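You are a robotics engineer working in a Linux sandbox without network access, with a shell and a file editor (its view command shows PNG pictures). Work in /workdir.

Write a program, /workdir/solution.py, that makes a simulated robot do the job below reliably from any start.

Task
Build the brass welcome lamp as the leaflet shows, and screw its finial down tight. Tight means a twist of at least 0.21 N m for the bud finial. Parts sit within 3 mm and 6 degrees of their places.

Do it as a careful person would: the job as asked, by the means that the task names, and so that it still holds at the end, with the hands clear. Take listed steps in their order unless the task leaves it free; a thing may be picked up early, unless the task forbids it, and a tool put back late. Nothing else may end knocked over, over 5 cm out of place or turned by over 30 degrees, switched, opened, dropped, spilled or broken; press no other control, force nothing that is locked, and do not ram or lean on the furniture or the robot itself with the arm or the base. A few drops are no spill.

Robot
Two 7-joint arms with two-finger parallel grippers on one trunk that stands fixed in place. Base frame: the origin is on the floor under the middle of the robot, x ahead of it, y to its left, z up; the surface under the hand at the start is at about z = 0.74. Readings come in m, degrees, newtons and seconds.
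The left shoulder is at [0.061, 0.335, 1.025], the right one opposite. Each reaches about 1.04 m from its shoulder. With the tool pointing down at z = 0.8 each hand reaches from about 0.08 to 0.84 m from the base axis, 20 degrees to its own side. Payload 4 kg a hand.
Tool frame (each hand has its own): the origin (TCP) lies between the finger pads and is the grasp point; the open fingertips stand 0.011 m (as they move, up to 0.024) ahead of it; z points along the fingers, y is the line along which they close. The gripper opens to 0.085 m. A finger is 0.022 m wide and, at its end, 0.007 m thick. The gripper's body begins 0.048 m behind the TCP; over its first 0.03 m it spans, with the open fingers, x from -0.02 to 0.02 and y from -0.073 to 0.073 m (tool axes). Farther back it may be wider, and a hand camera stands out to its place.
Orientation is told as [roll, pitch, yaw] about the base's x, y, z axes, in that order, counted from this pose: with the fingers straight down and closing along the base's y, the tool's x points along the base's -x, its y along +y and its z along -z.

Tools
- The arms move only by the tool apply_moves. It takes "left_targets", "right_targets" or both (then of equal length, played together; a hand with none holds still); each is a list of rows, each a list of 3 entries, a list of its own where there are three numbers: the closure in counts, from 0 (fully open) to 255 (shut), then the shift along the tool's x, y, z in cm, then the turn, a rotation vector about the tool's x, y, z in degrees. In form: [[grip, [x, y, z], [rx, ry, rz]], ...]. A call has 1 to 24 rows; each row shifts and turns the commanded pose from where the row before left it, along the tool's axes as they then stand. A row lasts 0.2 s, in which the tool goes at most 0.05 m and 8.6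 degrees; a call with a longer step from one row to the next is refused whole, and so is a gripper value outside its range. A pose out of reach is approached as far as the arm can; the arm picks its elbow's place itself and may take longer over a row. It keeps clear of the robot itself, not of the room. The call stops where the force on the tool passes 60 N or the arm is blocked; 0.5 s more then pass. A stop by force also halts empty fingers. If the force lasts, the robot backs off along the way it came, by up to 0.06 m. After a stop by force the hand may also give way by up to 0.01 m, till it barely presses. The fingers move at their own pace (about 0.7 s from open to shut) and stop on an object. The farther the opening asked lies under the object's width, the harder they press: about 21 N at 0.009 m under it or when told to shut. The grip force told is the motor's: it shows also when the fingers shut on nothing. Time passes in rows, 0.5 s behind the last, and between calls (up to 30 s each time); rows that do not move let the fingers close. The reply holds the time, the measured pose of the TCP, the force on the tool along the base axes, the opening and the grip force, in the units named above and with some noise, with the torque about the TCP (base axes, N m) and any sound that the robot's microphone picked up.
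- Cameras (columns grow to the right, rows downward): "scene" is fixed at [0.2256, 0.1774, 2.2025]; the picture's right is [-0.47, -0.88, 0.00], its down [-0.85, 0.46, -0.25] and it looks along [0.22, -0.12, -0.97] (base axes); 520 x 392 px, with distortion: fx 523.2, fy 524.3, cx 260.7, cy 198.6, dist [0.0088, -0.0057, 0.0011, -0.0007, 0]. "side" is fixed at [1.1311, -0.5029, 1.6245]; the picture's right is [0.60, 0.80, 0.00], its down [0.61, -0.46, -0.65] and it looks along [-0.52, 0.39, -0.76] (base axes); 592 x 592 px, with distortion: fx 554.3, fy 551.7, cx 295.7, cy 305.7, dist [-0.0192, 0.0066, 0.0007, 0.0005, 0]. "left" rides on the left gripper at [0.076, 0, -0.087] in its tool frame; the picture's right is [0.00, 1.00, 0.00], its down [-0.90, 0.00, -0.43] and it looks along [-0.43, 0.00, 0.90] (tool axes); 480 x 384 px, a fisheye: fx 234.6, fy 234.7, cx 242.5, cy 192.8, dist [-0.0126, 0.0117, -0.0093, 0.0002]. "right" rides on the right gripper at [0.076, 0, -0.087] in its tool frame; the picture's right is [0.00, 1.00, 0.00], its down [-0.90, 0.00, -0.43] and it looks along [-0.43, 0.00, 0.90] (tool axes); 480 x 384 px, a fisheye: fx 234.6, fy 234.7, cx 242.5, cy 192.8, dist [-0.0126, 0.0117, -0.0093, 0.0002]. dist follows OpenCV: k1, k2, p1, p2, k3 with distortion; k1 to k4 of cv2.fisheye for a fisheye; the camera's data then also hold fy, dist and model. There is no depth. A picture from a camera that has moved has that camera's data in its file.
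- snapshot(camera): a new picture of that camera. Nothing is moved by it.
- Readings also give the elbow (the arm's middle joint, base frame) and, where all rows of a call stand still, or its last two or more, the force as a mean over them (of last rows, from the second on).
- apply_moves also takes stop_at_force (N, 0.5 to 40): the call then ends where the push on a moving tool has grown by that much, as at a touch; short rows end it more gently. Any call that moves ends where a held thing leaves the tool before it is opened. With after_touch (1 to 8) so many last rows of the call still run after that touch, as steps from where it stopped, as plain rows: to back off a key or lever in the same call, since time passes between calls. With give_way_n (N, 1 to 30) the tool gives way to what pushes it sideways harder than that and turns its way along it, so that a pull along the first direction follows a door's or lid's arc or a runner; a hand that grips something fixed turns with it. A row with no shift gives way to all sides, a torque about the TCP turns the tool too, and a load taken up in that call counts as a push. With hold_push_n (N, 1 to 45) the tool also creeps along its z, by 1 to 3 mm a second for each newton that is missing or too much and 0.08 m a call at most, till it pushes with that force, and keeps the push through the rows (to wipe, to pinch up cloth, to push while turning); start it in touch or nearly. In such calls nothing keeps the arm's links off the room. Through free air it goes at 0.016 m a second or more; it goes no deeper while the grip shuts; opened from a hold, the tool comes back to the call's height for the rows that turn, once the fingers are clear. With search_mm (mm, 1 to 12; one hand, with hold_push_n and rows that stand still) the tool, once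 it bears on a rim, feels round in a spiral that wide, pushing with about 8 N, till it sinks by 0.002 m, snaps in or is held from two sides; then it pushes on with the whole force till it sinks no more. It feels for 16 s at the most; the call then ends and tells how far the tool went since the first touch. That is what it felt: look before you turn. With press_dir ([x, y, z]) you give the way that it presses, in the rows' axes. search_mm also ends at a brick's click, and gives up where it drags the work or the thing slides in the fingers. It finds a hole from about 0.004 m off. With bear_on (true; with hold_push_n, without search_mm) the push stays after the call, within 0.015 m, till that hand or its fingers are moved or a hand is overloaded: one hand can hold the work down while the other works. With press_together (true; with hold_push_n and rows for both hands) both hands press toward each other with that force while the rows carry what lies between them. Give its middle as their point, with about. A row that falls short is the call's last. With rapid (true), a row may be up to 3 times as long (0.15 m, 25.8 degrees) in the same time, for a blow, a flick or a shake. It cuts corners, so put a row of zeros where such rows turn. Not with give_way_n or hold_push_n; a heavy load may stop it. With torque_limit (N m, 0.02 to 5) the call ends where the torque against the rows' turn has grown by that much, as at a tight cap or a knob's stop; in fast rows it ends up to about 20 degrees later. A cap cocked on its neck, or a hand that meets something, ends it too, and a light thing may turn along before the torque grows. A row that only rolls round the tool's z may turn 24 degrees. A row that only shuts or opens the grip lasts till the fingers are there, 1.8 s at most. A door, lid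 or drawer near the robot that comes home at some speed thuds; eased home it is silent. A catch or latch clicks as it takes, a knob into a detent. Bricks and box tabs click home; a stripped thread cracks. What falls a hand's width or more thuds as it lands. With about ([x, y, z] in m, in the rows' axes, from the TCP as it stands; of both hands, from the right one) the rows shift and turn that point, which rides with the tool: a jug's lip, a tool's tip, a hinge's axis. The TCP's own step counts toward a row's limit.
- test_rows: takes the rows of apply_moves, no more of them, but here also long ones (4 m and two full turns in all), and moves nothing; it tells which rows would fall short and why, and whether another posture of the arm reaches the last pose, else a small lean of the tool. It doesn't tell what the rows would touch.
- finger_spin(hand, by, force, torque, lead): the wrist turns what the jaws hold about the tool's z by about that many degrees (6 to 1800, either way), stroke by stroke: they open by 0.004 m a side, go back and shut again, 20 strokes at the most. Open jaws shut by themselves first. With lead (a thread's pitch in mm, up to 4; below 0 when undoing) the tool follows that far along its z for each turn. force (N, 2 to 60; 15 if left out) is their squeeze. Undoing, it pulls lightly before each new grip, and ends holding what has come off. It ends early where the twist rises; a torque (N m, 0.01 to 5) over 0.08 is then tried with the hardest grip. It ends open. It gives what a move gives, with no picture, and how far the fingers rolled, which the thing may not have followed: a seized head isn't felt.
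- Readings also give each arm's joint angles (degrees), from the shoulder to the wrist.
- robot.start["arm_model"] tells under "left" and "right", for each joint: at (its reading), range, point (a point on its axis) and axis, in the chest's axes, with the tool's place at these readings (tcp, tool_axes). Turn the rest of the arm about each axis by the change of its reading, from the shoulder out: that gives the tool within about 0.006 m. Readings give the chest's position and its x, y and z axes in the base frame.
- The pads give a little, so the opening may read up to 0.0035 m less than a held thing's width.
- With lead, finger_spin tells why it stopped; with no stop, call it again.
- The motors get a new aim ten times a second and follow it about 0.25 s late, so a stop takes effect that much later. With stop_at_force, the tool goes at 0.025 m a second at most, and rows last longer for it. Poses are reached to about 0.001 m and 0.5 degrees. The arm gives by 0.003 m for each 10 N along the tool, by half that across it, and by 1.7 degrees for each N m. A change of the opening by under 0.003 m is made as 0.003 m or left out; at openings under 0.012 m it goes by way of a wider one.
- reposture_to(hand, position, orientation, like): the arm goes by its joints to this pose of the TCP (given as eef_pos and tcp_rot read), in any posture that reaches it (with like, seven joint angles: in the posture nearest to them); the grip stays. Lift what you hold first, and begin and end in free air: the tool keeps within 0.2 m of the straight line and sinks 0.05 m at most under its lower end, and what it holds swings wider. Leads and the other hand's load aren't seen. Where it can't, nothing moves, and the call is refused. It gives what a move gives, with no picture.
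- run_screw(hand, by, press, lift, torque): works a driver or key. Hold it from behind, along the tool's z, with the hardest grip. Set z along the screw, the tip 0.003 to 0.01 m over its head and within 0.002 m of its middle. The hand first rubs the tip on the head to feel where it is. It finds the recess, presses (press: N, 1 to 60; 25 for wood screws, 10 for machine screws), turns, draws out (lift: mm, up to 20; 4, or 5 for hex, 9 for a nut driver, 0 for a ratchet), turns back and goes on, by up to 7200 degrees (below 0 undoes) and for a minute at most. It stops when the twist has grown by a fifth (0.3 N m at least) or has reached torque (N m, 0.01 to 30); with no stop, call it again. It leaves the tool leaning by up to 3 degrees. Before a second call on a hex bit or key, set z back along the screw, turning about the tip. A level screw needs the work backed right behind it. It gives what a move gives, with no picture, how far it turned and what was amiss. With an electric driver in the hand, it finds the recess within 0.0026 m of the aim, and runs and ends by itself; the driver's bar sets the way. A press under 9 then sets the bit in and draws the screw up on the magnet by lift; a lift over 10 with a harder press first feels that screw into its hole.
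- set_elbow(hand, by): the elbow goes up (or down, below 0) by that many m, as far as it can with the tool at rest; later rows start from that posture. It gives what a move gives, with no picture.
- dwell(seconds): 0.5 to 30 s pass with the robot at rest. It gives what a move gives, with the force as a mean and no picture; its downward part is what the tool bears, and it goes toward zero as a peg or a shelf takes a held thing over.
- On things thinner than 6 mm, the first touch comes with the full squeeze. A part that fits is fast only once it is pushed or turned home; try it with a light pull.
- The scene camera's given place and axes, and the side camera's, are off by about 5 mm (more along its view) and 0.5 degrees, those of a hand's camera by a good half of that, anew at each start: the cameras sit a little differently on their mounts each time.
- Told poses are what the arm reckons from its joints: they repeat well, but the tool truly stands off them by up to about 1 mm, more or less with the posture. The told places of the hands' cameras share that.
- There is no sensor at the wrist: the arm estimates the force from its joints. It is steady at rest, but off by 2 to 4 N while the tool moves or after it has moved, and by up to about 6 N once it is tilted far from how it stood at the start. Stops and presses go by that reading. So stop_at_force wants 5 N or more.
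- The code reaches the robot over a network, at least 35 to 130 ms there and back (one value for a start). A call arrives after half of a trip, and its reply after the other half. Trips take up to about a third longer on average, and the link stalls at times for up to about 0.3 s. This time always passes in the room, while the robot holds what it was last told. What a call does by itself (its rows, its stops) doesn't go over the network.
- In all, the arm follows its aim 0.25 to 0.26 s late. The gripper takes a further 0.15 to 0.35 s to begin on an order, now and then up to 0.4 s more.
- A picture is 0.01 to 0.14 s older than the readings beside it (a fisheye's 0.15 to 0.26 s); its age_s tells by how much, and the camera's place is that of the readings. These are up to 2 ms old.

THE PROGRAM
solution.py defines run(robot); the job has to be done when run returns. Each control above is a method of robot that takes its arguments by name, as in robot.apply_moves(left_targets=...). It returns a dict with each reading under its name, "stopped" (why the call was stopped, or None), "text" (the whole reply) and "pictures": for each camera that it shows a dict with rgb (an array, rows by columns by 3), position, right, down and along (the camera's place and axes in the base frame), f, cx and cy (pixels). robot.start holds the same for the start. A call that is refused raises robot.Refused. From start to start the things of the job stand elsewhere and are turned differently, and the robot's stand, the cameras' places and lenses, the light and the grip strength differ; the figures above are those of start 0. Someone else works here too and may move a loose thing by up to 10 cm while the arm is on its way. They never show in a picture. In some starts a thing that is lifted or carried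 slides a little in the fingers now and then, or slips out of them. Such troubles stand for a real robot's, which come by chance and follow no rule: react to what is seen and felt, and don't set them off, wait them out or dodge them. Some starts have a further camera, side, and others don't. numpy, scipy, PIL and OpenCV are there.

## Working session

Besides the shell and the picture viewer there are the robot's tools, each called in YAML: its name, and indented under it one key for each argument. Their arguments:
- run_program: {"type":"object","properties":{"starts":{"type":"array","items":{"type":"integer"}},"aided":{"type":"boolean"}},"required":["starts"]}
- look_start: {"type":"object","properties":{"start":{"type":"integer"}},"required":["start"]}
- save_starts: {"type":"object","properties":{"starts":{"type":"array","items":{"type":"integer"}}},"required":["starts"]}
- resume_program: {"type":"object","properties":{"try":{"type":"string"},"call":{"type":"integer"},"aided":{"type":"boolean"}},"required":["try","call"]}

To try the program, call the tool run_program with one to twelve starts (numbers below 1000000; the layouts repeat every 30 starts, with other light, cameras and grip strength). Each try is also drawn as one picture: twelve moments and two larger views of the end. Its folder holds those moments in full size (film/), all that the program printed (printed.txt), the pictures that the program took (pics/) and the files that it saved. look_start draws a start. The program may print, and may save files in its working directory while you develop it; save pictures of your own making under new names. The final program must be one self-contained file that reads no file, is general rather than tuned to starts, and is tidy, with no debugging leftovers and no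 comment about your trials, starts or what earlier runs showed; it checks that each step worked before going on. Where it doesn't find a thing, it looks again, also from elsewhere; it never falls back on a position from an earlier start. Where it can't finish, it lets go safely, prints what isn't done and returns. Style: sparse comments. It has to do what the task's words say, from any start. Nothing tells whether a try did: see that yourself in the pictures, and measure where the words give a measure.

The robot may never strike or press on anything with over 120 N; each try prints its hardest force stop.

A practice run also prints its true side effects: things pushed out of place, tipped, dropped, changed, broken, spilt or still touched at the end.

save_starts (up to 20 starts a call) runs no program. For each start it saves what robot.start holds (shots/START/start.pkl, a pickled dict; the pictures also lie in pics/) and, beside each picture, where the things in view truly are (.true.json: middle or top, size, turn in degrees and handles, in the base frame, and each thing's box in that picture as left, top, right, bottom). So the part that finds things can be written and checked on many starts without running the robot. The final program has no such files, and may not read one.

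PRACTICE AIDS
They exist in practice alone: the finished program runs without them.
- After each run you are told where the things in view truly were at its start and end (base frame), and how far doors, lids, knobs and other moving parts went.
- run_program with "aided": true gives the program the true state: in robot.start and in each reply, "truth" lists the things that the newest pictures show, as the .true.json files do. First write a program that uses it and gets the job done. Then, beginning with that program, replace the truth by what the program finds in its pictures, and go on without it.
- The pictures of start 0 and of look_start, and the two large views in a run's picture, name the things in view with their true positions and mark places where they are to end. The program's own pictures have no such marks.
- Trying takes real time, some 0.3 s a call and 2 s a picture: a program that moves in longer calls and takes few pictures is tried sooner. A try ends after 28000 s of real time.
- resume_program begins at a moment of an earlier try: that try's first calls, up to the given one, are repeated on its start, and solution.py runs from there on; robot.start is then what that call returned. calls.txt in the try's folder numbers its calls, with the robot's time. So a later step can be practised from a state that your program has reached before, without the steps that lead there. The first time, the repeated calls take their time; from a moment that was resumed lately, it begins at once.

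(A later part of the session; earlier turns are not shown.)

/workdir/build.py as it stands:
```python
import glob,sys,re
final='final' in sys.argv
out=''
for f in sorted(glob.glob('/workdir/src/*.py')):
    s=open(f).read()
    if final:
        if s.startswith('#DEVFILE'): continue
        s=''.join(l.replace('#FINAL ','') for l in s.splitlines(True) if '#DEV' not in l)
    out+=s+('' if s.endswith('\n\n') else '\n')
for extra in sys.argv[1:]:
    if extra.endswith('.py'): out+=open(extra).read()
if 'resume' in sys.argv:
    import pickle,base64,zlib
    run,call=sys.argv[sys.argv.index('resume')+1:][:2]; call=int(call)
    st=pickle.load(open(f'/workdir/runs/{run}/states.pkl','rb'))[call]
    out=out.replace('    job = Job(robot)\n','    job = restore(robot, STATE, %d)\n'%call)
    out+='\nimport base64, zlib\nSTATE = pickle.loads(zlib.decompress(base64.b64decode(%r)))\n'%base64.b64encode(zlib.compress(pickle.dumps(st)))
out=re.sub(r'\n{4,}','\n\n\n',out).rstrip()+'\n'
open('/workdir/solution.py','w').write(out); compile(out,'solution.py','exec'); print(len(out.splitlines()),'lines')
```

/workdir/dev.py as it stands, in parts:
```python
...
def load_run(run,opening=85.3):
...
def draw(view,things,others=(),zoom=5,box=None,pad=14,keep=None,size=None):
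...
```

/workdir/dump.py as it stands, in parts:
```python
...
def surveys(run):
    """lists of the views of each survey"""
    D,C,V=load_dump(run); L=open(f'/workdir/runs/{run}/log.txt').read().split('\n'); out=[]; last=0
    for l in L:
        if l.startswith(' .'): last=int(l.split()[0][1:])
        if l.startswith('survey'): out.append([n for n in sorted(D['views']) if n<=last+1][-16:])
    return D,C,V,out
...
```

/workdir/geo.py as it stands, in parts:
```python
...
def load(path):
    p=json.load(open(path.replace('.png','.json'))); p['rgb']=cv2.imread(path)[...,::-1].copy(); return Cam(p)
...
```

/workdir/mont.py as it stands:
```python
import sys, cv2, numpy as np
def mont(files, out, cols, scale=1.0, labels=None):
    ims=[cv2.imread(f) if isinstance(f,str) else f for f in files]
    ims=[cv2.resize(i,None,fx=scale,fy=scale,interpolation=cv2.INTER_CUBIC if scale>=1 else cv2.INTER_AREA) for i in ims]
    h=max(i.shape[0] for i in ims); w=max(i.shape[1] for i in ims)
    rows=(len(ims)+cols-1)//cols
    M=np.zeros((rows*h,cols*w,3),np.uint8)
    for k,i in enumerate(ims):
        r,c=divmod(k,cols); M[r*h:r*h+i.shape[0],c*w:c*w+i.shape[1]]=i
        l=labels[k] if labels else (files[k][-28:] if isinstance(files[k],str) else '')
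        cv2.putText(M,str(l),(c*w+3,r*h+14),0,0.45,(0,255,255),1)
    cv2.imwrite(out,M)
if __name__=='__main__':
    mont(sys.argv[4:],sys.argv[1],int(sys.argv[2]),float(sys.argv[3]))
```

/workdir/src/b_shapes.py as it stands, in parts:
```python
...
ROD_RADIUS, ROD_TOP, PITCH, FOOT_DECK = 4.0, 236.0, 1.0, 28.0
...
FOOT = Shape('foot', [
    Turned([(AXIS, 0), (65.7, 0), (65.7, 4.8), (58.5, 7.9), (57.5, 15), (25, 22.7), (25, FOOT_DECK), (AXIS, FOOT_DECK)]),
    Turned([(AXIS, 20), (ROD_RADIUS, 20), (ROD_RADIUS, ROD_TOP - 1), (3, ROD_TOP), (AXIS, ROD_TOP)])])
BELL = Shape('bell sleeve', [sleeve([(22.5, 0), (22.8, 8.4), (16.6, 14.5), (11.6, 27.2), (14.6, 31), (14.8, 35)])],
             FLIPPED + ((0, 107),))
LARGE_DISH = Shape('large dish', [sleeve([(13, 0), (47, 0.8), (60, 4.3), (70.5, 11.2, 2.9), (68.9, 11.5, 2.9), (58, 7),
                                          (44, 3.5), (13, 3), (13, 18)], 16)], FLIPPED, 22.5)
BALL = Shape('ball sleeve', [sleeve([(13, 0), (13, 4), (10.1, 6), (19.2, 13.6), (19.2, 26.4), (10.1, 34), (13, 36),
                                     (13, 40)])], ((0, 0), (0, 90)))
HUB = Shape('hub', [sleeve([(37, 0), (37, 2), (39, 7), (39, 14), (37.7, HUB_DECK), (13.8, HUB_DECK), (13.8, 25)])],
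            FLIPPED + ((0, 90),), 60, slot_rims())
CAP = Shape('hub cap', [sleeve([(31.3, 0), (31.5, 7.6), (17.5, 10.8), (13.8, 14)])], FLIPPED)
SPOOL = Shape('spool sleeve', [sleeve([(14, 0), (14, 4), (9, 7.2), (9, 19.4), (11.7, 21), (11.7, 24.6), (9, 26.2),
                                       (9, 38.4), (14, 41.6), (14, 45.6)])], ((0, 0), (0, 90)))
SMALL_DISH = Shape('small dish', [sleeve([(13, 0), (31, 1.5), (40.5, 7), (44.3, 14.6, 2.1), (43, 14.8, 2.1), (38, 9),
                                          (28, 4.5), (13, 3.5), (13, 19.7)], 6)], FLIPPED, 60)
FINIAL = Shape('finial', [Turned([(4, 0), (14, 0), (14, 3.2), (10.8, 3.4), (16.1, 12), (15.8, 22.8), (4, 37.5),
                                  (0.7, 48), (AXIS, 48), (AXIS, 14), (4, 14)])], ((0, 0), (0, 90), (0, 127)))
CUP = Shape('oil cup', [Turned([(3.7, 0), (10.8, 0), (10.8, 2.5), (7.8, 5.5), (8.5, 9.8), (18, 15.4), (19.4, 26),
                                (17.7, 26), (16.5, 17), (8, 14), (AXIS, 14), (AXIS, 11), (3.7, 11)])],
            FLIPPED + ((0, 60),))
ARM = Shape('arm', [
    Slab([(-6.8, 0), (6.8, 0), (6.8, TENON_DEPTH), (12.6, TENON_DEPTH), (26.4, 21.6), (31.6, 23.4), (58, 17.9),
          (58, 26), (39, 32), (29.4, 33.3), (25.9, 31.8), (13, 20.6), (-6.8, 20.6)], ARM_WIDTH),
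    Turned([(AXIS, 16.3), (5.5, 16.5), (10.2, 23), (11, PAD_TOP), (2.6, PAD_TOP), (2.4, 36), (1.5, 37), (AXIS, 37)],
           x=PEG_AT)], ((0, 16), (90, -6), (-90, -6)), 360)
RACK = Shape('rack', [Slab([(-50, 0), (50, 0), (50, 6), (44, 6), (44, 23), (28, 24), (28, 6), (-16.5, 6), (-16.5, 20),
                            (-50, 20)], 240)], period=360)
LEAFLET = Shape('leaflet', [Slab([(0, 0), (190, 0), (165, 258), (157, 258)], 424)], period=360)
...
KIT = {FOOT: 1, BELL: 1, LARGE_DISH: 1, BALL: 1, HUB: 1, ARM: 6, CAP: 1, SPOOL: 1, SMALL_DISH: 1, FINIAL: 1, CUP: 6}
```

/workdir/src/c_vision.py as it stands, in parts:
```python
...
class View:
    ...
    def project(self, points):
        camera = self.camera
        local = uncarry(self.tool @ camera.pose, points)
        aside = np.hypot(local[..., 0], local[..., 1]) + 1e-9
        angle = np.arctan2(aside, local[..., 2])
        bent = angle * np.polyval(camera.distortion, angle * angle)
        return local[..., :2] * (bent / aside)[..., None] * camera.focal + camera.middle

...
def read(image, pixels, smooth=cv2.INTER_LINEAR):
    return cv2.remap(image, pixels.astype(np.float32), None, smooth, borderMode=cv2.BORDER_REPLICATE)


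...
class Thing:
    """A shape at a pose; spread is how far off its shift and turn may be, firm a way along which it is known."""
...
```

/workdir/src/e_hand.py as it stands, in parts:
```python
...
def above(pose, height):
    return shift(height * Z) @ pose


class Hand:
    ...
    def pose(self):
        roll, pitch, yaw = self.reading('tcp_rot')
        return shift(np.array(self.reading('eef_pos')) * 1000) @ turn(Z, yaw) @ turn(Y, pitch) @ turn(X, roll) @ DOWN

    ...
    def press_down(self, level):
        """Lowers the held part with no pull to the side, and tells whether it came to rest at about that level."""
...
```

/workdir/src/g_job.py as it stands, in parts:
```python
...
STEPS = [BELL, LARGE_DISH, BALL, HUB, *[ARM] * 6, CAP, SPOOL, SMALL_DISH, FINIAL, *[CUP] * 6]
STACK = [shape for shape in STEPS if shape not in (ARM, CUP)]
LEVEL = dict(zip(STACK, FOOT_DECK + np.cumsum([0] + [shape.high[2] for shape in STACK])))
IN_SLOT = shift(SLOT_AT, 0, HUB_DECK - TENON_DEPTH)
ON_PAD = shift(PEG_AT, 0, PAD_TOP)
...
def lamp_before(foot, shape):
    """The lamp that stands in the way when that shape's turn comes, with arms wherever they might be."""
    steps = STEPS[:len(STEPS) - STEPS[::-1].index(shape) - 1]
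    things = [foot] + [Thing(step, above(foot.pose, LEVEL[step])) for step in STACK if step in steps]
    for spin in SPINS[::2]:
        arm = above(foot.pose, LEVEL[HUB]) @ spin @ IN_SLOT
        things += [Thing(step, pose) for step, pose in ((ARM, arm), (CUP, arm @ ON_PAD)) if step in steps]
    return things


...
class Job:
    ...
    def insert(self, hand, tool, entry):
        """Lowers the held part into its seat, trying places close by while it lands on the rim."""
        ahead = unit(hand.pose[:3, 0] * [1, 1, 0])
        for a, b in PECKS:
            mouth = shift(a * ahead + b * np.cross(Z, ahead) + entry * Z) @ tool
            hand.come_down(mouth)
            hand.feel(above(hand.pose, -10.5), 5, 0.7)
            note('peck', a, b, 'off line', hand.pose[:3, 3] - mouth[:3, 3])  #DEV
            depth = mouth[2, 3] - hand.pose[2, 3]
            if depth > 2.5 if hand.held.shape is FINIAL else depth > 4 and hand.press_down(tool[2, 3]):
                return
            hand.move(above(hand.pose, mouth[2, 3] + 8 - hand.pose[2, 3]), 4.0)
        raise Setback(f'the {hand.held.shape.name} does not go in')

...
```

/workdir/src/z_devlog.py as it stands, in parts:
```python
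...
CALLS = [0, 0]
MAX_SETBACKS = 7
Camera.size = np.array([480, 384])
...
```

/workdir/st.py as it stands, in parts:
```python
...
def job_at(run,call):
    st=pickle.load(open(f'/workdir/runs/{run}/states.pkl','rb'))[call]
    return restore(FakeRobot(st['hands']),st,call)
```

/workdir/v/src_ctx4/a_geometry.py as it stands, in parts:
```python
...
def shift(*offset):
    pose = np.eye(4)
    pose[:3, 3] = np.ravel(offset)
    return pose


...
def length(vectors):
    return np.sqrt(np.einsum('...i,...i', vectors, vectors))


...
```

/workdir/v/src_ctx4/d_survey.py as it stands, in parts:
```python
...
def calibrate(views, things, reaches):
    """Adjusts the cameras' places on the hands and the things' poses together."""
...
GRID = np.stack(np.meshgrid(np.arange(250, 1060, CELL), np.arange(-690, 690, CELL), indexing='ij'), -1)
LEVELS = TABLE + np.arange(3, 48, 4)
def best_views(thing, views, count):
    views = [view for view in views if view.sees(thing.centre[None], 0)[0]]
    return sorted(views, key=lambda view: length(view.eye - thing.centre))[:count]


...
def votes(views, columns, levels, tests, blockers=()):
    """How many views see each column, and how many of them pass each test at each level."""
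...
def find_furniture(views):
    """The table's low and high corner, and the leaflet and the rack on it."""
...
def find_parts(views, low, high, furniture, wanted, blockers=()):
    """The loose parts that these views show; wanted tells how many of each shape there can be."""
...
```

```bash
cd /workdir && python3 - <<'EOF'
p='src/g_job.py'; s=open(p).read()
def sub(a,b):
    global s
    assert s.count(a)==1,(s.count(a),a)
    s=s.replace(a,b)
sub('''STACK = [shape for shape in STEPS if shape not in (ARM, CUP)]
LEVEL = dict(zip(STACK, FOOT_DECK + np.cumsum([0] + [shape.high[2] for shape in STACK])))
''','''LEVEL = {BELL: FOOT_DECK, LARGE_DISH: 63, BALL: 81, HUB: 121, CAP: 147, SPOOL: 160, SMALL_DISH: 204, FINIAL: 224}
''')
sub('for step in STACK if step in steps]','for step in LEVEL if step in steps]')
sub("if depth > 2.5 if hand.held.shape is FINIAL else depth > 4 and hand.press_down(tool[2, 3]):","if (hand.held.shape is FINIAL and depth > 2.5) or (depth > 4 and hand.press_down(tool[2, 3])):")
open(p,'w').write(s)
EOF
grep -n STACK src/*; sed -i 's/^MAX_SETBACKS = 7/MAX_SETBACKS = 6/' src/z_devlog.py; python3 build.py; cat rep.py
```

```text
1993 lines
"""python3 rep.py NNN : digest of a batch"""
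import sys,glob,re,numpy as np
for d in sorted(g for a in sys.argv[1:] for g in glob.glob(f'/workdir/runs/{a}*')):
    try: L=open(d+'/log.txt').read().split('\n')
    except FileNotFoundError: print(d,'no log'); continue
    out=[]; step=''; last=''
    for l in L:
        if l.startswith('STEP'): step=l[5:].split(' call')[0]; call=l.split('call ')[1].split()[0]; last=l
        elif l.startswith('survey'):
            n=l.count("', ")-l[l.index(')] ['):].count("', ") if ')] [' in l else 0; out.append(f'survey{n}')
        elif l.startswith(('SETBACK','TROUBLE')): out.append(f'\n   [{call}] {step}: {l[:110]}')
        elif l.startswith('SET ASIDE'): out.append('aside:'+l[10:].split(' [')[0])
        elif l.startswith('HAND OVER'): out.append('HANDOVER')
        elif l.startswith('TIGHT'): out.append(l[:15])
        elif l.startswith(('RESEATED','FINAL')): out.append(l[:150])
        elif l.startswith('peck') and not l.startswith('peck -0.2 0 '): out.append('+') if out and out[-1][-1]=='+' or out and out[-1]==f'peck({step}@{call})' else out.append(f'peck({step}@{call})')
        elif l.startswith('PLACED'):
            v=np.array([float(x) for x in l[l.index('[')+1:l.index(']')].split()])
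            if np.linalg.norm(v[:3])>2.6 or np.linalg.norm(v[3:5])>3 or (abs(v[5])>2 and 'large' not in step): out.append(f'OFF({step}@{call} {v})')
    print(d.split('/')[-1],'placed',sum(l.startswith('PLACED') for l in L),last[last.find('cpu'):],'|',' '.join(out))
```

run_program:
  starts: [8,11]

```text
start 8: the program ran to its end; ended at 2183 s after 1459 calls; force stops 0; side effects: none; picture: runs/028_start8/film.png
truly, at the start (base frame, m): lamp foot middle [0.499, 0.047, 0.858], turned -95.0 degrees; bell sleeve middle [0.513, 0.288, 0.758], turned -180.0 degrees; large drip dish middle [0.695, 0.265, 0.749], turned 106.0 degrees; ball sleeve middle [0.717, 0.123, 0.76], turned 92.0 degrees; arm hub middle [0.527, 0.478, 0.752], turned 51.0 degrees; lamp arm middle [0.628, -0.023, 0.75], turned -140.0 degrees; oil cup middle [0.755, -0.02, 0.753], turned 127.0 degrees; lamp arm middle [0.696, -0.026, 0.75], turned -93.0 degrees; oil cup middle [0.642, -0.16, 0.753], turned -60.0 degrees; lamp arm middle [0.543, -0.19, 0.765], turned 0.0 degrees; oil cup middle [0.79, -0.397, 0.753], turned -1.0 degrees; lamp arm middle [0.443, -0.23, 0.75], turned 103.0 degrees; oil cup middle [0.622, 0.102, 0.753], turned 44.0 degrees; lamp arm middle [0.555, -0.28, 0.765], turned -72.0 degrees; oil cup middle [0.767, -0.164, 0.753], turned -157.0 degrees; lamp arm middle [0.547, -0.431, 0.75], turned 150.0 degrees
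truly, at the end (base frame, m): lamp foot middle [0.499, 0.047, 0.858], turned -95.0 degrees; bell sleeve middle [0.498, 0.047, 0.785], turned -179.0 degrees; large drip dish middle [0.498, 0.047, 0.812], turned 82.0 degrees; ball sleeve middle [0.499, 0.047, 0.841], turned 65.0 degrees; arm hub middle [0.499, 0.048, 0.873], turned -13.0 degrees; lamp arm middle [0.441, 0.061, 0.883], turned 167.0 degrees; oil cup middle [0.56, 0.112, 0.906], turned 69.0 degrees; lamp arm middle [0.557, 0.034, 0.883], turned -13.0 degrees; oil cup middle [0.534, -0.141, 0.767], turned -125.0 degrees; lamp arm middle [0.482, 0.105, 0.883], turned 107.0 degrees; oil cup middle [0.585, 0.028, 0.906], turned 151.0 degrees; lamp arm middle [0.516, -0.009, 0.883], turned -73.0 degrees; oil cup middle [0.525, -0.036, 0.906], turned -134.0 degrees; lamp arm middle [0.54, 0.091, 0.883], turned 47.0 degrees; oil cup middle [0.439, -0.017, 0.906], turned -126.0 degrees; lamp arm middle [0.459, 0.004, 0.883], turned -133.0 degrees
Not done: too many tries 20

start 11: the program ran to its end; ended at 1073 s after 765 calls; force stops 0; side effects: none; picture: runs/028_start11/film.png
truly, at the start (base frame, m): lamp foot middle [0.645, 0.048, 0.858], turned 73.0 degrees; bell sleeve middle [0.459, 0.172, 0.758], turned -127.0 degrees; large drip dish middle [0.68, 0.23, 0.749], turned -90.0 degrees; ball sleeve middle [0.702, 0.343, 0.76], turned -136.0 degrees; arm hub middle [0.519, 0.456, 0.752], turned -81.0 degrees; lamp arm middle [0.541, -0.215, 0.754], turned -80.0 degrees; oil cup middle [0.488, -0.039, 0.753], turned -178.0 degrees; lamp arm middle [0.67, -0.43, 0.75], turned 75.0 degrees; oil cup middle [0.749, -0.076, 0.753], turned -142.0 degrees; lamp arm middle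 [0.635, -0.068, 0.75], turned -3.0 degrees; oil cup middle [0.489, -0.441, 0.753], turned -101.0 degrees; lamp arm middle [0.677, -0.158, 0.75], turned 110.0 degrees; oil cup middle [0.769, 0.071, 0.753], turned -34.0 degrees; lamp arm middle [0.447, -0.232, 0.75], turned 113.0 degrees; oil cup middle [0.77, -0.35, 0.753], turned -119.0 degrees; lamp arm middle [0.457, -0.093, 0.75], turned 170.0 degrees
truly, at the end (base frame, m): lamp foot middle [0.54, 0.053, 0.858], turned 66.0 degrees; bell sleeve middle [0.54, 0.052, 0.785], turned -108.0 degrees; large drip dish middle [0.54, 0.052, 0.812], turned -105.0 degrees; ball sleeve middle [0.54, 0.052, 0.841], turned -170.0 degrees; arm hub middle [0.539, 0.053, 0.873], turned -148.0 degrees; lamp arm middle [0.541, -0.215, 0.754], turned -80.0 degrees; oil cup middle [0.488, -0.039, 0.753], turned -178.0 degrees; lamp arm middle [0.59, 0.084, 0.882], turned 32.0 degrees; oil cup middle [0.749, -0.076, 0.753], turned -142.0 degrees; lamp arm middle [0.487, 0.082, 0.882], turned 152.0 degrees; oil cup middle [0.489, -0.441, 0.753], turned -101.0 degrees; lamp arm middle [0.541, -0.007, 0.882], turned -88.0 degrees; oil cup middle [0.769, 0.071, 0.753], turned -34.0 degrees; lamp arm middle [0.592, 0.025, 0.882], turned -28.0 degrees; oil cup middle [0.77, -0.35, 0.753], turned -119.0 degrees; lamp arm middle [0.538, 0.112, 0.882], turned 92.0 degrees
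Not done: too many tries 10
```

```bash
cd /workdir; python3 rep.py 028; grep -v '^ \.' runs/028_start8/log.txt | grep -v '^fit\|^peck\|^seated\|^PLACED' | tail -48 | cut -c1-260
```

```text
028_start11 placed 9 cpu 56 clock 908 MB 324 | survey21 aside:finial peck(bell sleeve@119) 
   [541] arm: SETBACK the arm lies where neither hand can take it survey11 
   [597] arm: SETBACK the arm lies where neither hand can take it survey11 
   [653] arm: SETBACK the arm lies where neither hand can take it survey11 
   [709] arm: SETBACK the arm lies where neither hand can take it survey11
028_start8 placed 19 cpu 223 clock 2470 MB 342 | survey21 aside:finial peck(hub@232) + + + + + + + + + + aside:arm peck(arm@553) aside:arm aside:finial TIGHT True -0.0 
   [1148] oil cup: SETBACK the oil cup is not where it was expected survey1 
   [1214] oil cup: SETBACK the right hand lost what it held survey1 
   [1291] oil cup: SETBACK the oil cup lies where neither hand can take it survey1 
   [1347] oil cup: SETBACK the oil cup lies where neither hand can take it survey1 
   [1403] oil cup: SETBACK the oil cup lies where neither hand can take it survey1
ADD oil cup [754.4 -20.9 752.8] left [38.  52.   0.1] cost 0.42 way [0. 0. 1.]
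STEP oil cup call 1148 cpu 54 clock 1920 MB 269
ADD oil cup [ 641.5 -161.6  752.7] right [38. 52.  0.] cost 0.10 way [0. 0. 1.]
SETBACK the oil cup is not where it was expected
STEP survey call 1158 cpu 54 clock 1931 MB 269
survey [('oil cup', 654, -251, 753, 1.11, 0)] [array([ 2.5, -0.1, -5.5, -0.2,  0.2,  0.3]), array([ 2.5,  4.6, -5.2, -0.2, -0.1,  0.1])] [array([ 382., -519.]), array([1057.,  678.])] [('leaflet', array([838.,  81.]), 8), ('rack', array([ 539.4, -210.5]), 0)]
STEP oil cup call 1214 cpu 66 clock 1999 MB 327
ADD oil cup [ 654.2 -250.8  753. ] right [38. 52.  0.] cost 0.10 way [0. 0. 1.]
SETBACK the right hand lost what it held
STEP survey call 1234 cpu 66 clock 2029 MB 327
survey [('oil cup', 530, -141, 772, 0.56, 177)] [array([ 2.5, -0.1, -5.5, -0.2,  0.2,  0.3]), array([ 2.5,  4.6, -5.2, -0.2, -0.1,  0.1])] [array([ 382., -519.]), array([1055.9,  675. ])] [('leaflet', array([841.,  81.]), 8), ('rack', array([ 539.6, -210.7]), 
STEP oil cup call 1291 cpu 79 clock 2099 MB 333
BOLDER 0.0
STEP oil cup call 1291 cpu 87 clock 2108 MB 333
BOLDER 1.5
STEP oil cup call 1291 cpu 95 clock 2116 MB 333
BOLDER 3.0
STEP oil cup call 1291 cpu 104 clock 2125 MB 333
BOLDER 4.5
SETBACK the oil cup lies where neither hand can take it
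STEP survey call 1291 cpu 112 clock 2133 MB 333
survey [('oil cup', 533, -140, 771, 0.55, 169)] [array([ 2.5, -0.1, -5.5, -0.2,  0.2,  0.3]), array([ 2.5,  4.6, -5.2, -0.2, -0.1,  0.1])] [array([ 385., -519.]), array([1057.,  678.])] [('leaflet', array([841.,  81.]), 8), ('rack', array([ 539.8, -210.7]), 0)
STEP oil cup call 1347 cpu 124 clock 2220 MB 333
BOLDER 0.0
STEP oil cup call 1347 cpu 133 clock 2229 MB 333
BOLDER 1.5
STEP oil cup call 1347 cpu 141 clock 2237 MB 333
BOLDER 3.0
STEP oil cup call 1347 cpu 150 clock 2246 MB 333
BOLDER 4.5
SETBACK the oil cup lies where neither hand can take it
STEP survey call 1347 cpu 159 clock 2255 MB 333
survey [('oil cup', 532, -142, 771, 0.56, 171)] [array([ 2.5, -0.1, -5.5, -0.2,  0.2,  0.3]), array([ 2.5,  4.6, -5.2, -0.2, -0.1,  0.1])] [array([ 382., -519.]), array([1057.,  678.])] [('leaflet', array([841.,  81.]), 8), ('rack', array([ 539.6, -210.6]), 0)
STEP oil cup call 1403 cpu 172 clock 2343 MB 337
BOLDER 0.0
STEP oil cup call 1403 cpu 179 clock 2351 MB 337
BOLDER 1.5
STEP oil cup call 1403 cpu 186 clock 2358 MB 337
BOLDER 3.0
STEP oil cup call 1403 cpu 194 clock 2366 MB 337
BOLDER 4.5
SETBACK the oil cup lies where neither hand can take it
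STEP survey call 1403 cpu 201 clock 2373 MB 337
survey [('oil cup', 531, -141, 773, 0.56, 176)] [array([ 2.5, -0.1, -5.5, -0.2,  0.2,  0.3]), array([ 2.5,  4.6, -5.2, -0.2, -0.1,  0.1])] [array([ 382., -519.]), array([1057.,  675.])] [('leaflet', array([841.,  81.]), 7), ('rack', array([ 539.7, -210.6]), 0)
STEP oil cup call 1459 cpu 214 clock 2461 MB 342
BOLDER 0.0
STEP oil cup call 1459 cpu 223 clock 2470 MB 342
BOLDER 1.5
```

View /workdir/runs/028_start8/film.png

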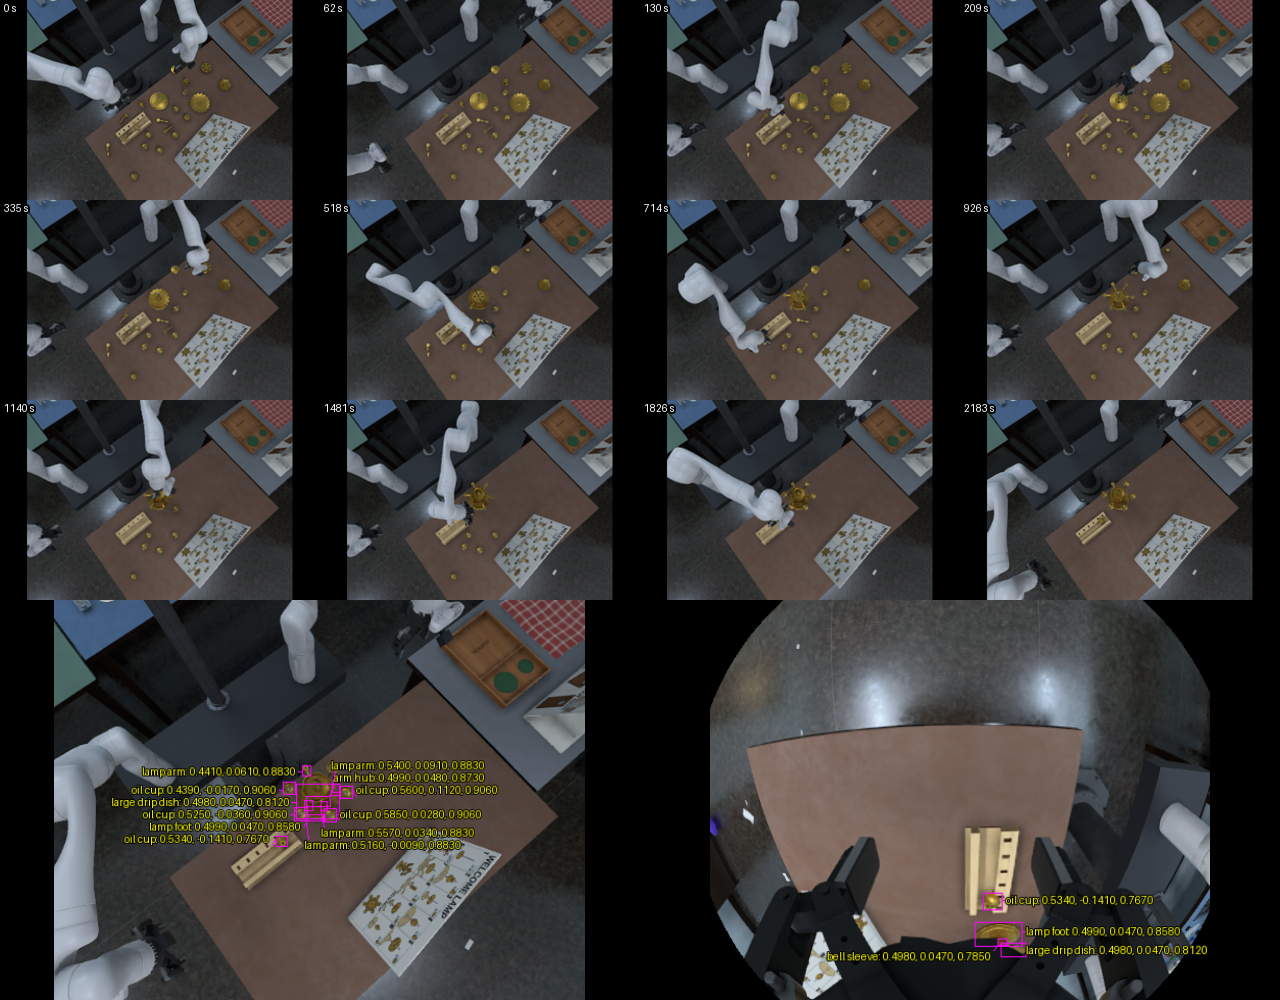

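```bash
cd /workdir && grep -n -B3 -A1 'lost what' runs/028_start8/log.txt | cut -c1-200; grep -A14 'ADD hub \[' runs/028_start8/log.txt | head -0; grep -v '^ \.' runs/028_start8/log.txt | sed -n '/ADD hub \[/,/PLACED hub/p' | cut -c1-150; cat st.py; cat > t20.py <<'EOF'
from dump import *
import st
ims=[]
for run,call,name in (('028_start8',1291,'oil cup'),('028_start11',541,'arm')):
    D,C,V,S=surveys(run); job=st.job_at(run,call); t=[p for p in job.loose if p.shape.name==name][0]
    print(t.pose.round(2))
    for v in best_views(t,[V[n] for n in S[-1]],4): ims.append(draw(v,[t],[],size=(300,300)))
mont(ims,'/workdir/v/d.png',4)
EOF
python3 t20.py
```

```text
1379-fit 252 check_hold oil cup score 0.82 at [-0.5 -0.  38.1] moved [-0.2 -0.2 -0.  -0.  -0.5 -0. ] doubt [0.24, 0.31, 0.24]
1380-fit 253 check_hold oil cup score 0.83 at [-0.6 -0.  38.1] moved [-0.1  0.  -0.   0.  -0.2 -0. ] doubt [0.23, 0.32, 0.24]
1381- .1234 r appl 24  t1826 [ 553.3 -118.9 1050.6] F [-0.4  0.1  1.1] w26.4 M [0.13, -0.15, 0.05]  row 17 (right hand): the held thing left the tool heard: thud
1382:SETBACK the right hand lost what it held
1383-STEP survey call 1234 cpu 66 clock 2029 MB 327
ADD hub [527.1 477.9 752.9] left [78.  85.3  0.5] cost 0.64 way [0. 0. 1.]
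fit 42 confirm hub score 0.75 at [527.7 476.9 740.5] moved [ 0.5 -1.   0.1  0.   0.   0.1] doubt [0.26, 0.41, 0.3]
fit 43 confirm hub score 0.76 at [527.6 476.9 740.4] moved [-0.  -0.  -0.1  0.   0.  -0. ] doubt [0.22, 0.33, 0.19]
fit 44 check_hold hub score 0.52 at [14.6 -0.3 17. ] moved [ 1.3  0.   0.9  0.2  2.9 -0.3] doubt [0.58, 0.4, 0.85]
fit 45 check_hold hub score 0.75 at [13.3 -0.3 16.1] moved [ 0.   0.   0.   0.   0.  -0.1] doubt [0.21, 0.36, 0.23]
fit 46 check_hold hub score 0.74 at [13.3 -0.3 16.1] moved [ 0.  0. -0.  0. -0.  0.] doubt [0.22, 0.36, 0.23]
fit 47 aim large dish score 0.80 at [498.3  47.6 803.9] moved [ 0.5  0.1  0.4 -0.  -0.   0.2] doubt [0.26, 0.26, 0.26]
fit 48 aim foot score 0.63 at [498.3  46.7 740.2] moved [-0.3 -0.6  0.1 -0.  -0.   0. ] doubt [0.36, 0.38, 0.27]
fit 49 check_hold hub score 0.57 at [18.1 -0.3 19.3] moved [ 4.8 -0.   3.2  0.6  2.1 -0.3] doubt [0.34, 0.22, 0.48]
fit 50 check_hold hub score 0.19 at [13.6 -0.5 16.1] moved [ 0.3 -0.2  0.1 -0.   0.5  0. ] doubt [0.24, 0.47, 0.24]
SLID 0.37924122740491284 [ 4.3  0.3  3.3  0.6  1.6 -0.3]
fit 51 check_hold hub score 0.77 at [17.3 -0.2 19.1] moved [-0.8  0.1 -0.1 -0.4 -1.8  0.2] doubt [0.16, 0.2, 0.2]
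peck -0.2 0 off line [-0.1 -0.8 -1.9]
peck -1.1 0 off line [-0.7 -1.1 -1.3]
peck 0.8 0 off line [ 0.7  0.2 -4.5]
seated 0.34202871129730283
fit 52 add hub score 0.78 at [498.6  46.5 861.3] moved [-0.1 -0.   0.1  0.  -0.   0.1] doubt [0.38, 0.38, 0.38]
PLACED hub [-0.1 -0.   0.1  0.  -0.   0.1]
from dev import *
import dev as _d; exec(open("/workdir/src/z_devlog.py").read().replace("LOG = open(\x27log.txt\x27, \x27w\x27)","LOG = sys.stdout"),vars(_d)); from dev import *
class FakeRobot:
    def __init__(s,hands):
        s.start={'time':0,'text':'','stopped':None}
        for h in hands:
            n=h['name']; s.start.update({n+'_eef_pos':h['home'][:3,3]/1000,n+'_tcp_rot':[0,0,180],n+'_width':0.0853})
    def dwell(s,**k): return s.start
def job_at(run,call):
    st=pickle.load(open(f'/workdir/runs/{run}/states.pkl','rb'))[call]
    return restore(FakeRobot(st['hands']),st,call)
[[  -1.     0.     0.1  529.4]
 [  -0.     1.    -0.  -140.8]
 [  -0.1   -0.    -1.   784.6]
 [   0.     0.     0.     1. ]]
[[   0.1   -0.1   -1.   554.8]
 [  -1.     0.2   -0.2 -179.7]
 [   0.2    1.    -0.1  749.4]
 [   0.     0.     0.     1. ]]
```

View /workdir/v/d.png

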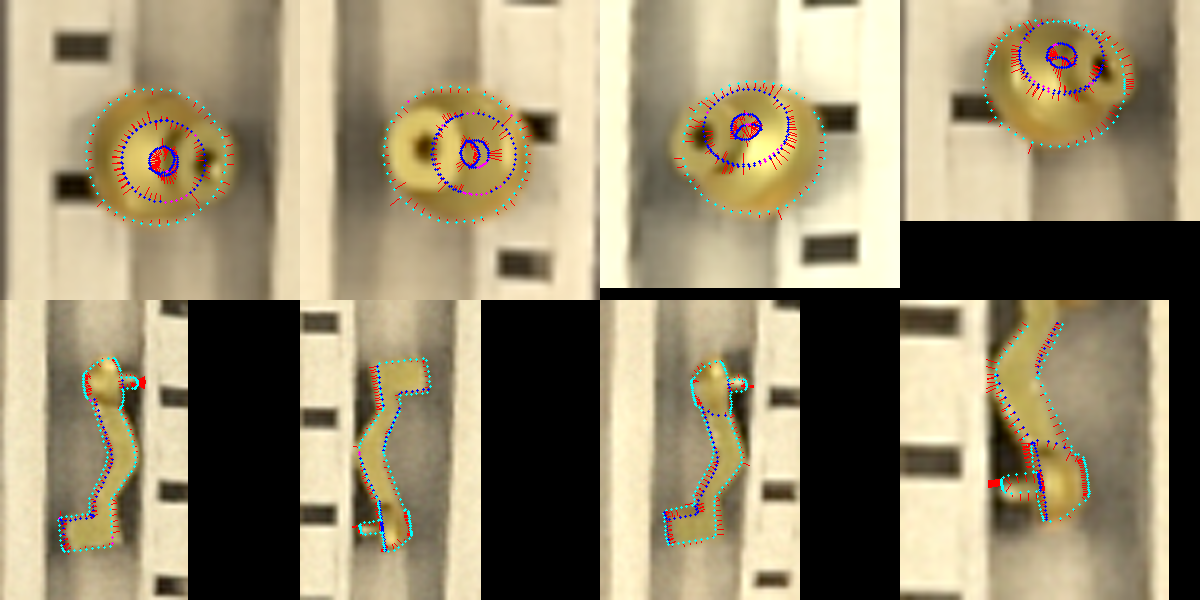

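```bash
cd /workdir && ls runs/025_start8/ runs/025_start8/pics | head -12; ls runs/025_start8/pics | wc -l; cat dev.py; f=$(ls runs/025_start8/pics/*.json | head -1); cat $f | head -c 600; grep -n '^survey\|SETBACK' runs/025_start8/log.txt | cut -c1-100; du -sh runs; df -h /workdir | tail -1
```

```text
runs/025_start8/:
calls.txt
film
film.png
log.txt
pics
printed.txt
solution.py

runs/025_start8/pics:
000_left.json
000_left.png
324
import glob,json,os,sys,time,pickle
import numpy as np, cv2
for f in sorted(glob.glob('/workdir/src/[a-y]*.py')): exec(compile(open(f).read(),f,'exec'),globals())
from mont import mont
np.set_printoptions(precision=2,suppress=True,linewidth=200)
def pic(f):
    p=json.load(open(f.replace('.png','.json'))); p['rgb']=cv2.imread(f)[...,::-1].copy(); return p
def told_mount():
    T=shift(76,0,-87); a=math.radians(25.4); T[:3,:3]=np.array([[0,1,0],[-math.cos(a),0,-math.sin(a)],[-math.sin(a),0,math.cos(a)]]).T; return T
def camera_pose(p):
    pose = shift(np.array(p['position']) * 1000); l,_,r=np.linalg.svd(np.array([p['right'],p['down'],p['along']]).T); pose[:3,:3]=l@r; return pose
def load_run(run,opening=85.3):
    M={}; V={}
    for f in sorted(glob.glob(f'/workdir/runs/{run}/pics/*.png')):
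        n,h=os.path.basename(f)[:-4].split('_')
        if h in ('left','right') and int(n)>0:
            p=pic(f); tool=camera_pose(p)@inverse(told_mount())
            if h not in M: M[h]=Camera(p,tool)
            V[int(n)]=View(p['rgb'],M[h],tool,gripper(opening)); V[int(n)].name=f'{n}{h[0]}'
    for h in M: M[h].balance([v.rgb for v in V.values() if v.camera is M[h]])
    return M,V
def draw(view,things,others=(),zoom=5,box=None,pad=14,keep=None,size=None):
    E=[Edges(t,view,others,keep=keep) for t in things]
    for e in E: e.measure(2)
    px=np.concatenate([e.pixels for e in E]) if E else np.zeros((0,2))
    if box is None:
        if not len(px): return np.zeros((50,50,3),np.uint8)
        box=np.r_[px.min(0)-pad,px.max(0)+pad].astype(int).clip(0,[479,383,479,383])
    if size: zoom=min(size[0]/(box[2]-box[0]),size[1]/(box[3]-box[1]))
    im=view.rgb[box[1]:box[3],box[0]:box[2],::-1]; im=(255*(im/255.*1.15).clip(0,1)**0.85).astype(np.uint8)
    im=cv2.resize(im,None,fx=zoom,fy=zoom,interpolation=cv2.INTER_CUBIC)
    q=lambda p:tuple(((p-box[:2]+0.5)*zoom-0.5).round().astype(int).tolist())
    for e in E:
        for p,n,o,w,ou in zip(e.pixels,e.normal,e.offset,e.weight,e.outer):
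            if w>0: cv2.line(im,q(p),q(p+n*o),(0,0,255),1)
            cv2.circle(im,q(p),1,((255,255,0) if ou else (255,0,0)) if w>0 else (255,0,255),-1)
    return im
{"position": [0.4035, 0.2574, 1.0846], "right": [0.0001, 1.0, -0.0002], "down": [0.9023, 0.0, 0.431], "along": [0.431, -0.0002, -0.9023], "f": 234.6, "cx": 242.5, "cy": 192.8, "fy": 234.7, "dist": [-0.0126, 0.0117, -0.0093, 0.0002], "model": "fisheye", "age_s": 0.237}46:survey [('oil cup', 787, -397, 753, 1.03, 0), ('oil cup', 765, -164, 753, 1.0, 0), ('oil cup', 62
232:SETBACK the left hand lost what it held
275:survey [('oil cup', 684, -227, 753, 1.09, 0), ('oil cup', 789, -397, 753, 1.07, 0), ('oil cup', 
276:SETBACK not all parts were seen
318:survey [('oil cup', 765, -164, 753, 1.1, 0), ('oil cup', 789, -397, 753, 1.1, 0), ('oil cup', 68
320:SETBACK no ball sleeve is in sight
362:survey [('oil cup', 683, -227, 753, 1.1, 0), ('oil cup', 755, -20, 753, 1.06, 0), ('oil cup', 64
363:SETBACK not all parts were seen
405:survey [('oil cup', 684, -227, 753, 1.1, 0), ('oil cup', 755, -21, 753, 1.09, 0), ('oil cup', 78
406:SETBACK not all parts were seen
448:survey [('oil cup', 789, -397, 753, 1.12, 0), ('oil cup', 684, -227, 753, 1.08, 0), ('oil cup', 
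450:SETBACK no ball sleeve is in sight
492:survey [('oil cup', 789, -397, 753, 1.1, 0), ('oil cup', 642, -161, 753, 1.07, 0), ('oil cup', 6
493:SETBACK not all parts were seen
2.1G	runs
/dev/vda        252G  3.9G   78G   5% /
```

```bash
cd /workdir && sed -n '275p;318p' runs/025_start8/log.txt | cut -c1-1200; sed -n 233,274p runs/025_start8/log.txt | grep -c appl; ls runs/025_start8/pics/*.png | xargs -n1 basename | tr '\n' ' ' | cut -c700-1800; cat > t21.py <<'EOF'
from dev import *
M,V=load_run('025_start8')
ns=sorted(V); first=[V[n] for n in ns[:16]]
calibrate(first,[],(14,10,6,3,2,1.5)); *table,furn=find_furniture(first); parts=find_parts(first,*table,furn,KIT); calibrate(first,[p for p in parts if p.score>.6],(2.5,1.5,1.5))
pickle.dump(({h:c.pose for h,c in M.items()},table,[(f.shape.name,f.pose) for f in furn]),open('v/t21.pkl','wb'))
print(ns)
EOF
python3 t21.py
```

```text
survey [('oil cup', 684, -227, 753, 1.09, 0), ('oil cup', 789, -397, 753, 1.07, 0), ('oil cup', 755, -21, 753, 1.05, 0), ('oil cup', 766, -165, 753, 1.04, 0), ('oil cup', 641, -161, 753, 1.03, 0), ('hub', 527, 478, 753, 0.87, 0), ('spool sleeve', 573, 230, 763, 0.86, 0), ('finial', 435, 585, 756, 0.78, 90), ('arm', 443, -230, 751, 0.78, 16), ('arm', 697, -27, 751, 0.76, 16), ('hub cap', 389, 293, 747, 0.75, 0), ('small dish', 708, 497, 750, 0.74, 0), ('arm', 627, -24, 751, 0.73, 16), ('arm', 543, -190, 765, 0.65, 11), ('arm', 545, -431, 752, 0.65, 16), ('arm', 555, -281, 765, 0.61, 4)] [array([ 2.5, -0. , -5.7, -0.2,  0.2,  0.3]), array([ 2.4,  4.6, -5.6, -0.2, -0.1,  0. ])] [array([ 382., -519.]), array([1057.,  678.])] [('leaflet', array([841.,  81.]), 8), ('rack', array([ 539.7, -210.4]), 0)]
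survey [('oil cup', 765, -164, 753, 1.1, 0), ('oil cup', 789, -397, 753, 1.1, 0), ('oil cup', 684, -227, 753, 1.07, 0), ('oil cup', 755, -20, 753, 1.05, 0), ('oil cup', 642, -161, 753, 1.05, 0), ('hub', 527, 478, 753, 0.86, 0), ('spool sleeve', 573, 230, 763, 0.85, 0), ('small dish', 708, 497, 750, 0.81, 0), ('arm', 697, -26, 751, 0.78, 16), ('arm', 442, -230, 751, 0.77, 16), ('finial', 435, 585, 756, 0.75, 90), ('arm', 627, -24, 751, 0.74, 16), ('hub cap', 389, 293, 747, 0.71, 0), ('arm', 543, -191, 766, 0.67, 0), ('arm', 554, -282, 765, 0.67, 13), ('arm', 544, -431, 751, 0.63, 16)] [array([ 2.5, -0. , -5.7, -0.2,  0.2,  0.3]), array([ 2.4,  4.6, -5.6, -0.2, -0.1,  0. ])] [array([ 382., -519.]), array([1057.,  675.])] [('leaflet', array([841.,  81.]), 8), ('rack', array([ 539.7, -210.7]), 0)]
40
g 263_left.png 268_left.png 271_left.png 274_left.png 277_left.png 284_right.png 287_right.png 290_right.png 293_right.png 297_right.png 300_right.png 304_right.png 307_right.png 314_left.png 317_left.png 320_left.png 323_left.png 327_left.png 331_left.png 334_left.png 337_left.png 343_right.png 346_right.png 349_right.png 353_right.png 357_right.png 360_right.png 363_right.png 366_right.png 373_left.png 376_left.png 379_left.png 382_left.png 386_left.png 389_left.png 393_left.png 396_left.png 402_right.png 405_right.png 408_right.png 411_right.png 415_right.png 419_right.png 422_right.png 425_right.png 432_left.png 435_left.png 438_left.png 441_left.png 445_left.png 448_left.png 451_left.png 454_left.png 461_right.png 464_right.png 467_right.png 470_right.png 474_right.png 477_right.png 480_right.png 483_right.png 490_left.png 493_left.png 496_left.png 499_left.png 503_left.png 506_left.png 509_left.png 512_left.png 519_right.png 522_right.png 525_right.png 528_right.png 532_right.png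 535_right.png 538_right.png 541_right.png 548_left.png 551_left.png 554_left.png 557_left.png 561_le
[12, 16, 19, 23, 28, 31, 35, 38, 46, 49, 53, 56, 61, 64, 68, 71, 77, 80, 89, 92, 98, 107, 112, 120, 125, 129, 134, 140, 144, 148, 151, 172, 176, 181, 184, 191, 197, 202, 205, 208, 221, 225, 230, 233, 238, 245, 254, 257, 260, 263, 268, 271, 274, 277, 284, 287, 290, 293, 297, 300, 304, 307, 314, 317, 320, 323, 327, 331, 334, 337, 343, 346, 349, 353, 357, 360, 363, 366, 373, 376, 379, 382, 386, 389, 393, 396, 402, 405, 408, 411, 415, 419, 422, 425, 432, 435, 438, 441, 445, 448, 451, 454, 461, 464, 467, 470, 474, 477, 480, 483, 490, 493, 496, 499, 503, 506, 509, 512, 519, 522, 525, 528, 532, 535, 538, 541, 548, 551, 554, 557, 561, 564, 567, 570, 576, 580, 583, 586, 590, 593, 596, 599, 606, 609, 612, 615, 619, 622, 625, 628, 634, 637, 641, 644, 648, 651, 654, 657]
```

```bash
cd /workdir && cat > t22.py <<'EOF'
from dev import *
def case(k=0):
    M,V=load_run('025_start8'); cams,table,furn=pickle.load(open('v/t21.pkl','rb'))
    for h in M: M[h].pose=cams[h]
    furn=[Thing({'rack':RACK,'leaflet':LEAFLET}[n],p) for n,p in furn]
    ns=[n for n in sorted(V) if n>=254][16*k:16*k+16]; views=[V[n] for n in ns]
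    foot=Thing(FOOT,shift(498.5,47,740)); lamp=[foot]+[Thing(s,above(foot.pose,LEVEL[s])) for s in (BELL,LARGE_DISH)]
    return views,table,furn,lamp
if __name__=='__main__':
    views,table,furn,lamp=case()
    b=Thing(BALL,shift(564,114,740)@BALL.rests[1])
    ims=[]
    for v in best_views(b,views,8):
        c=v.project(np.array([[545,115,760.]]))[0]; box=np.r_[c-55,c+55].astype(int).clip(0,[479,383,479,383]); ims.append(draw(v,[],box=box,size=(300,300)))
    region=np.ones(GRID.shape[:2],bool)&(length(GRID-[499,47])<150)
    seen,(brass,tab)=votes(views,GRID[region],LEVELS,(is_brass,is_table),lamp)
    solid=(seen[:,None]>=2)&(brass>=.7*seen[:,None])&(tab<=.15*seen[:,None])
    im=np.zeros(GRID.shape[:2]+(3,),np.uint8); im[region]=np.stack([seen*30,solid.any(1)*120,solid.sum(1)*20],1).clip(0,255)
    i,j=np.nonzero(region); ims.append(cv2.resize(im[i.min():i.max(),j.min():j.max()],(300,300),interpolation=0))
    mont(ims,'v/d.png',5)
EOF
python3 t22.py
```

```text
(no output)
```

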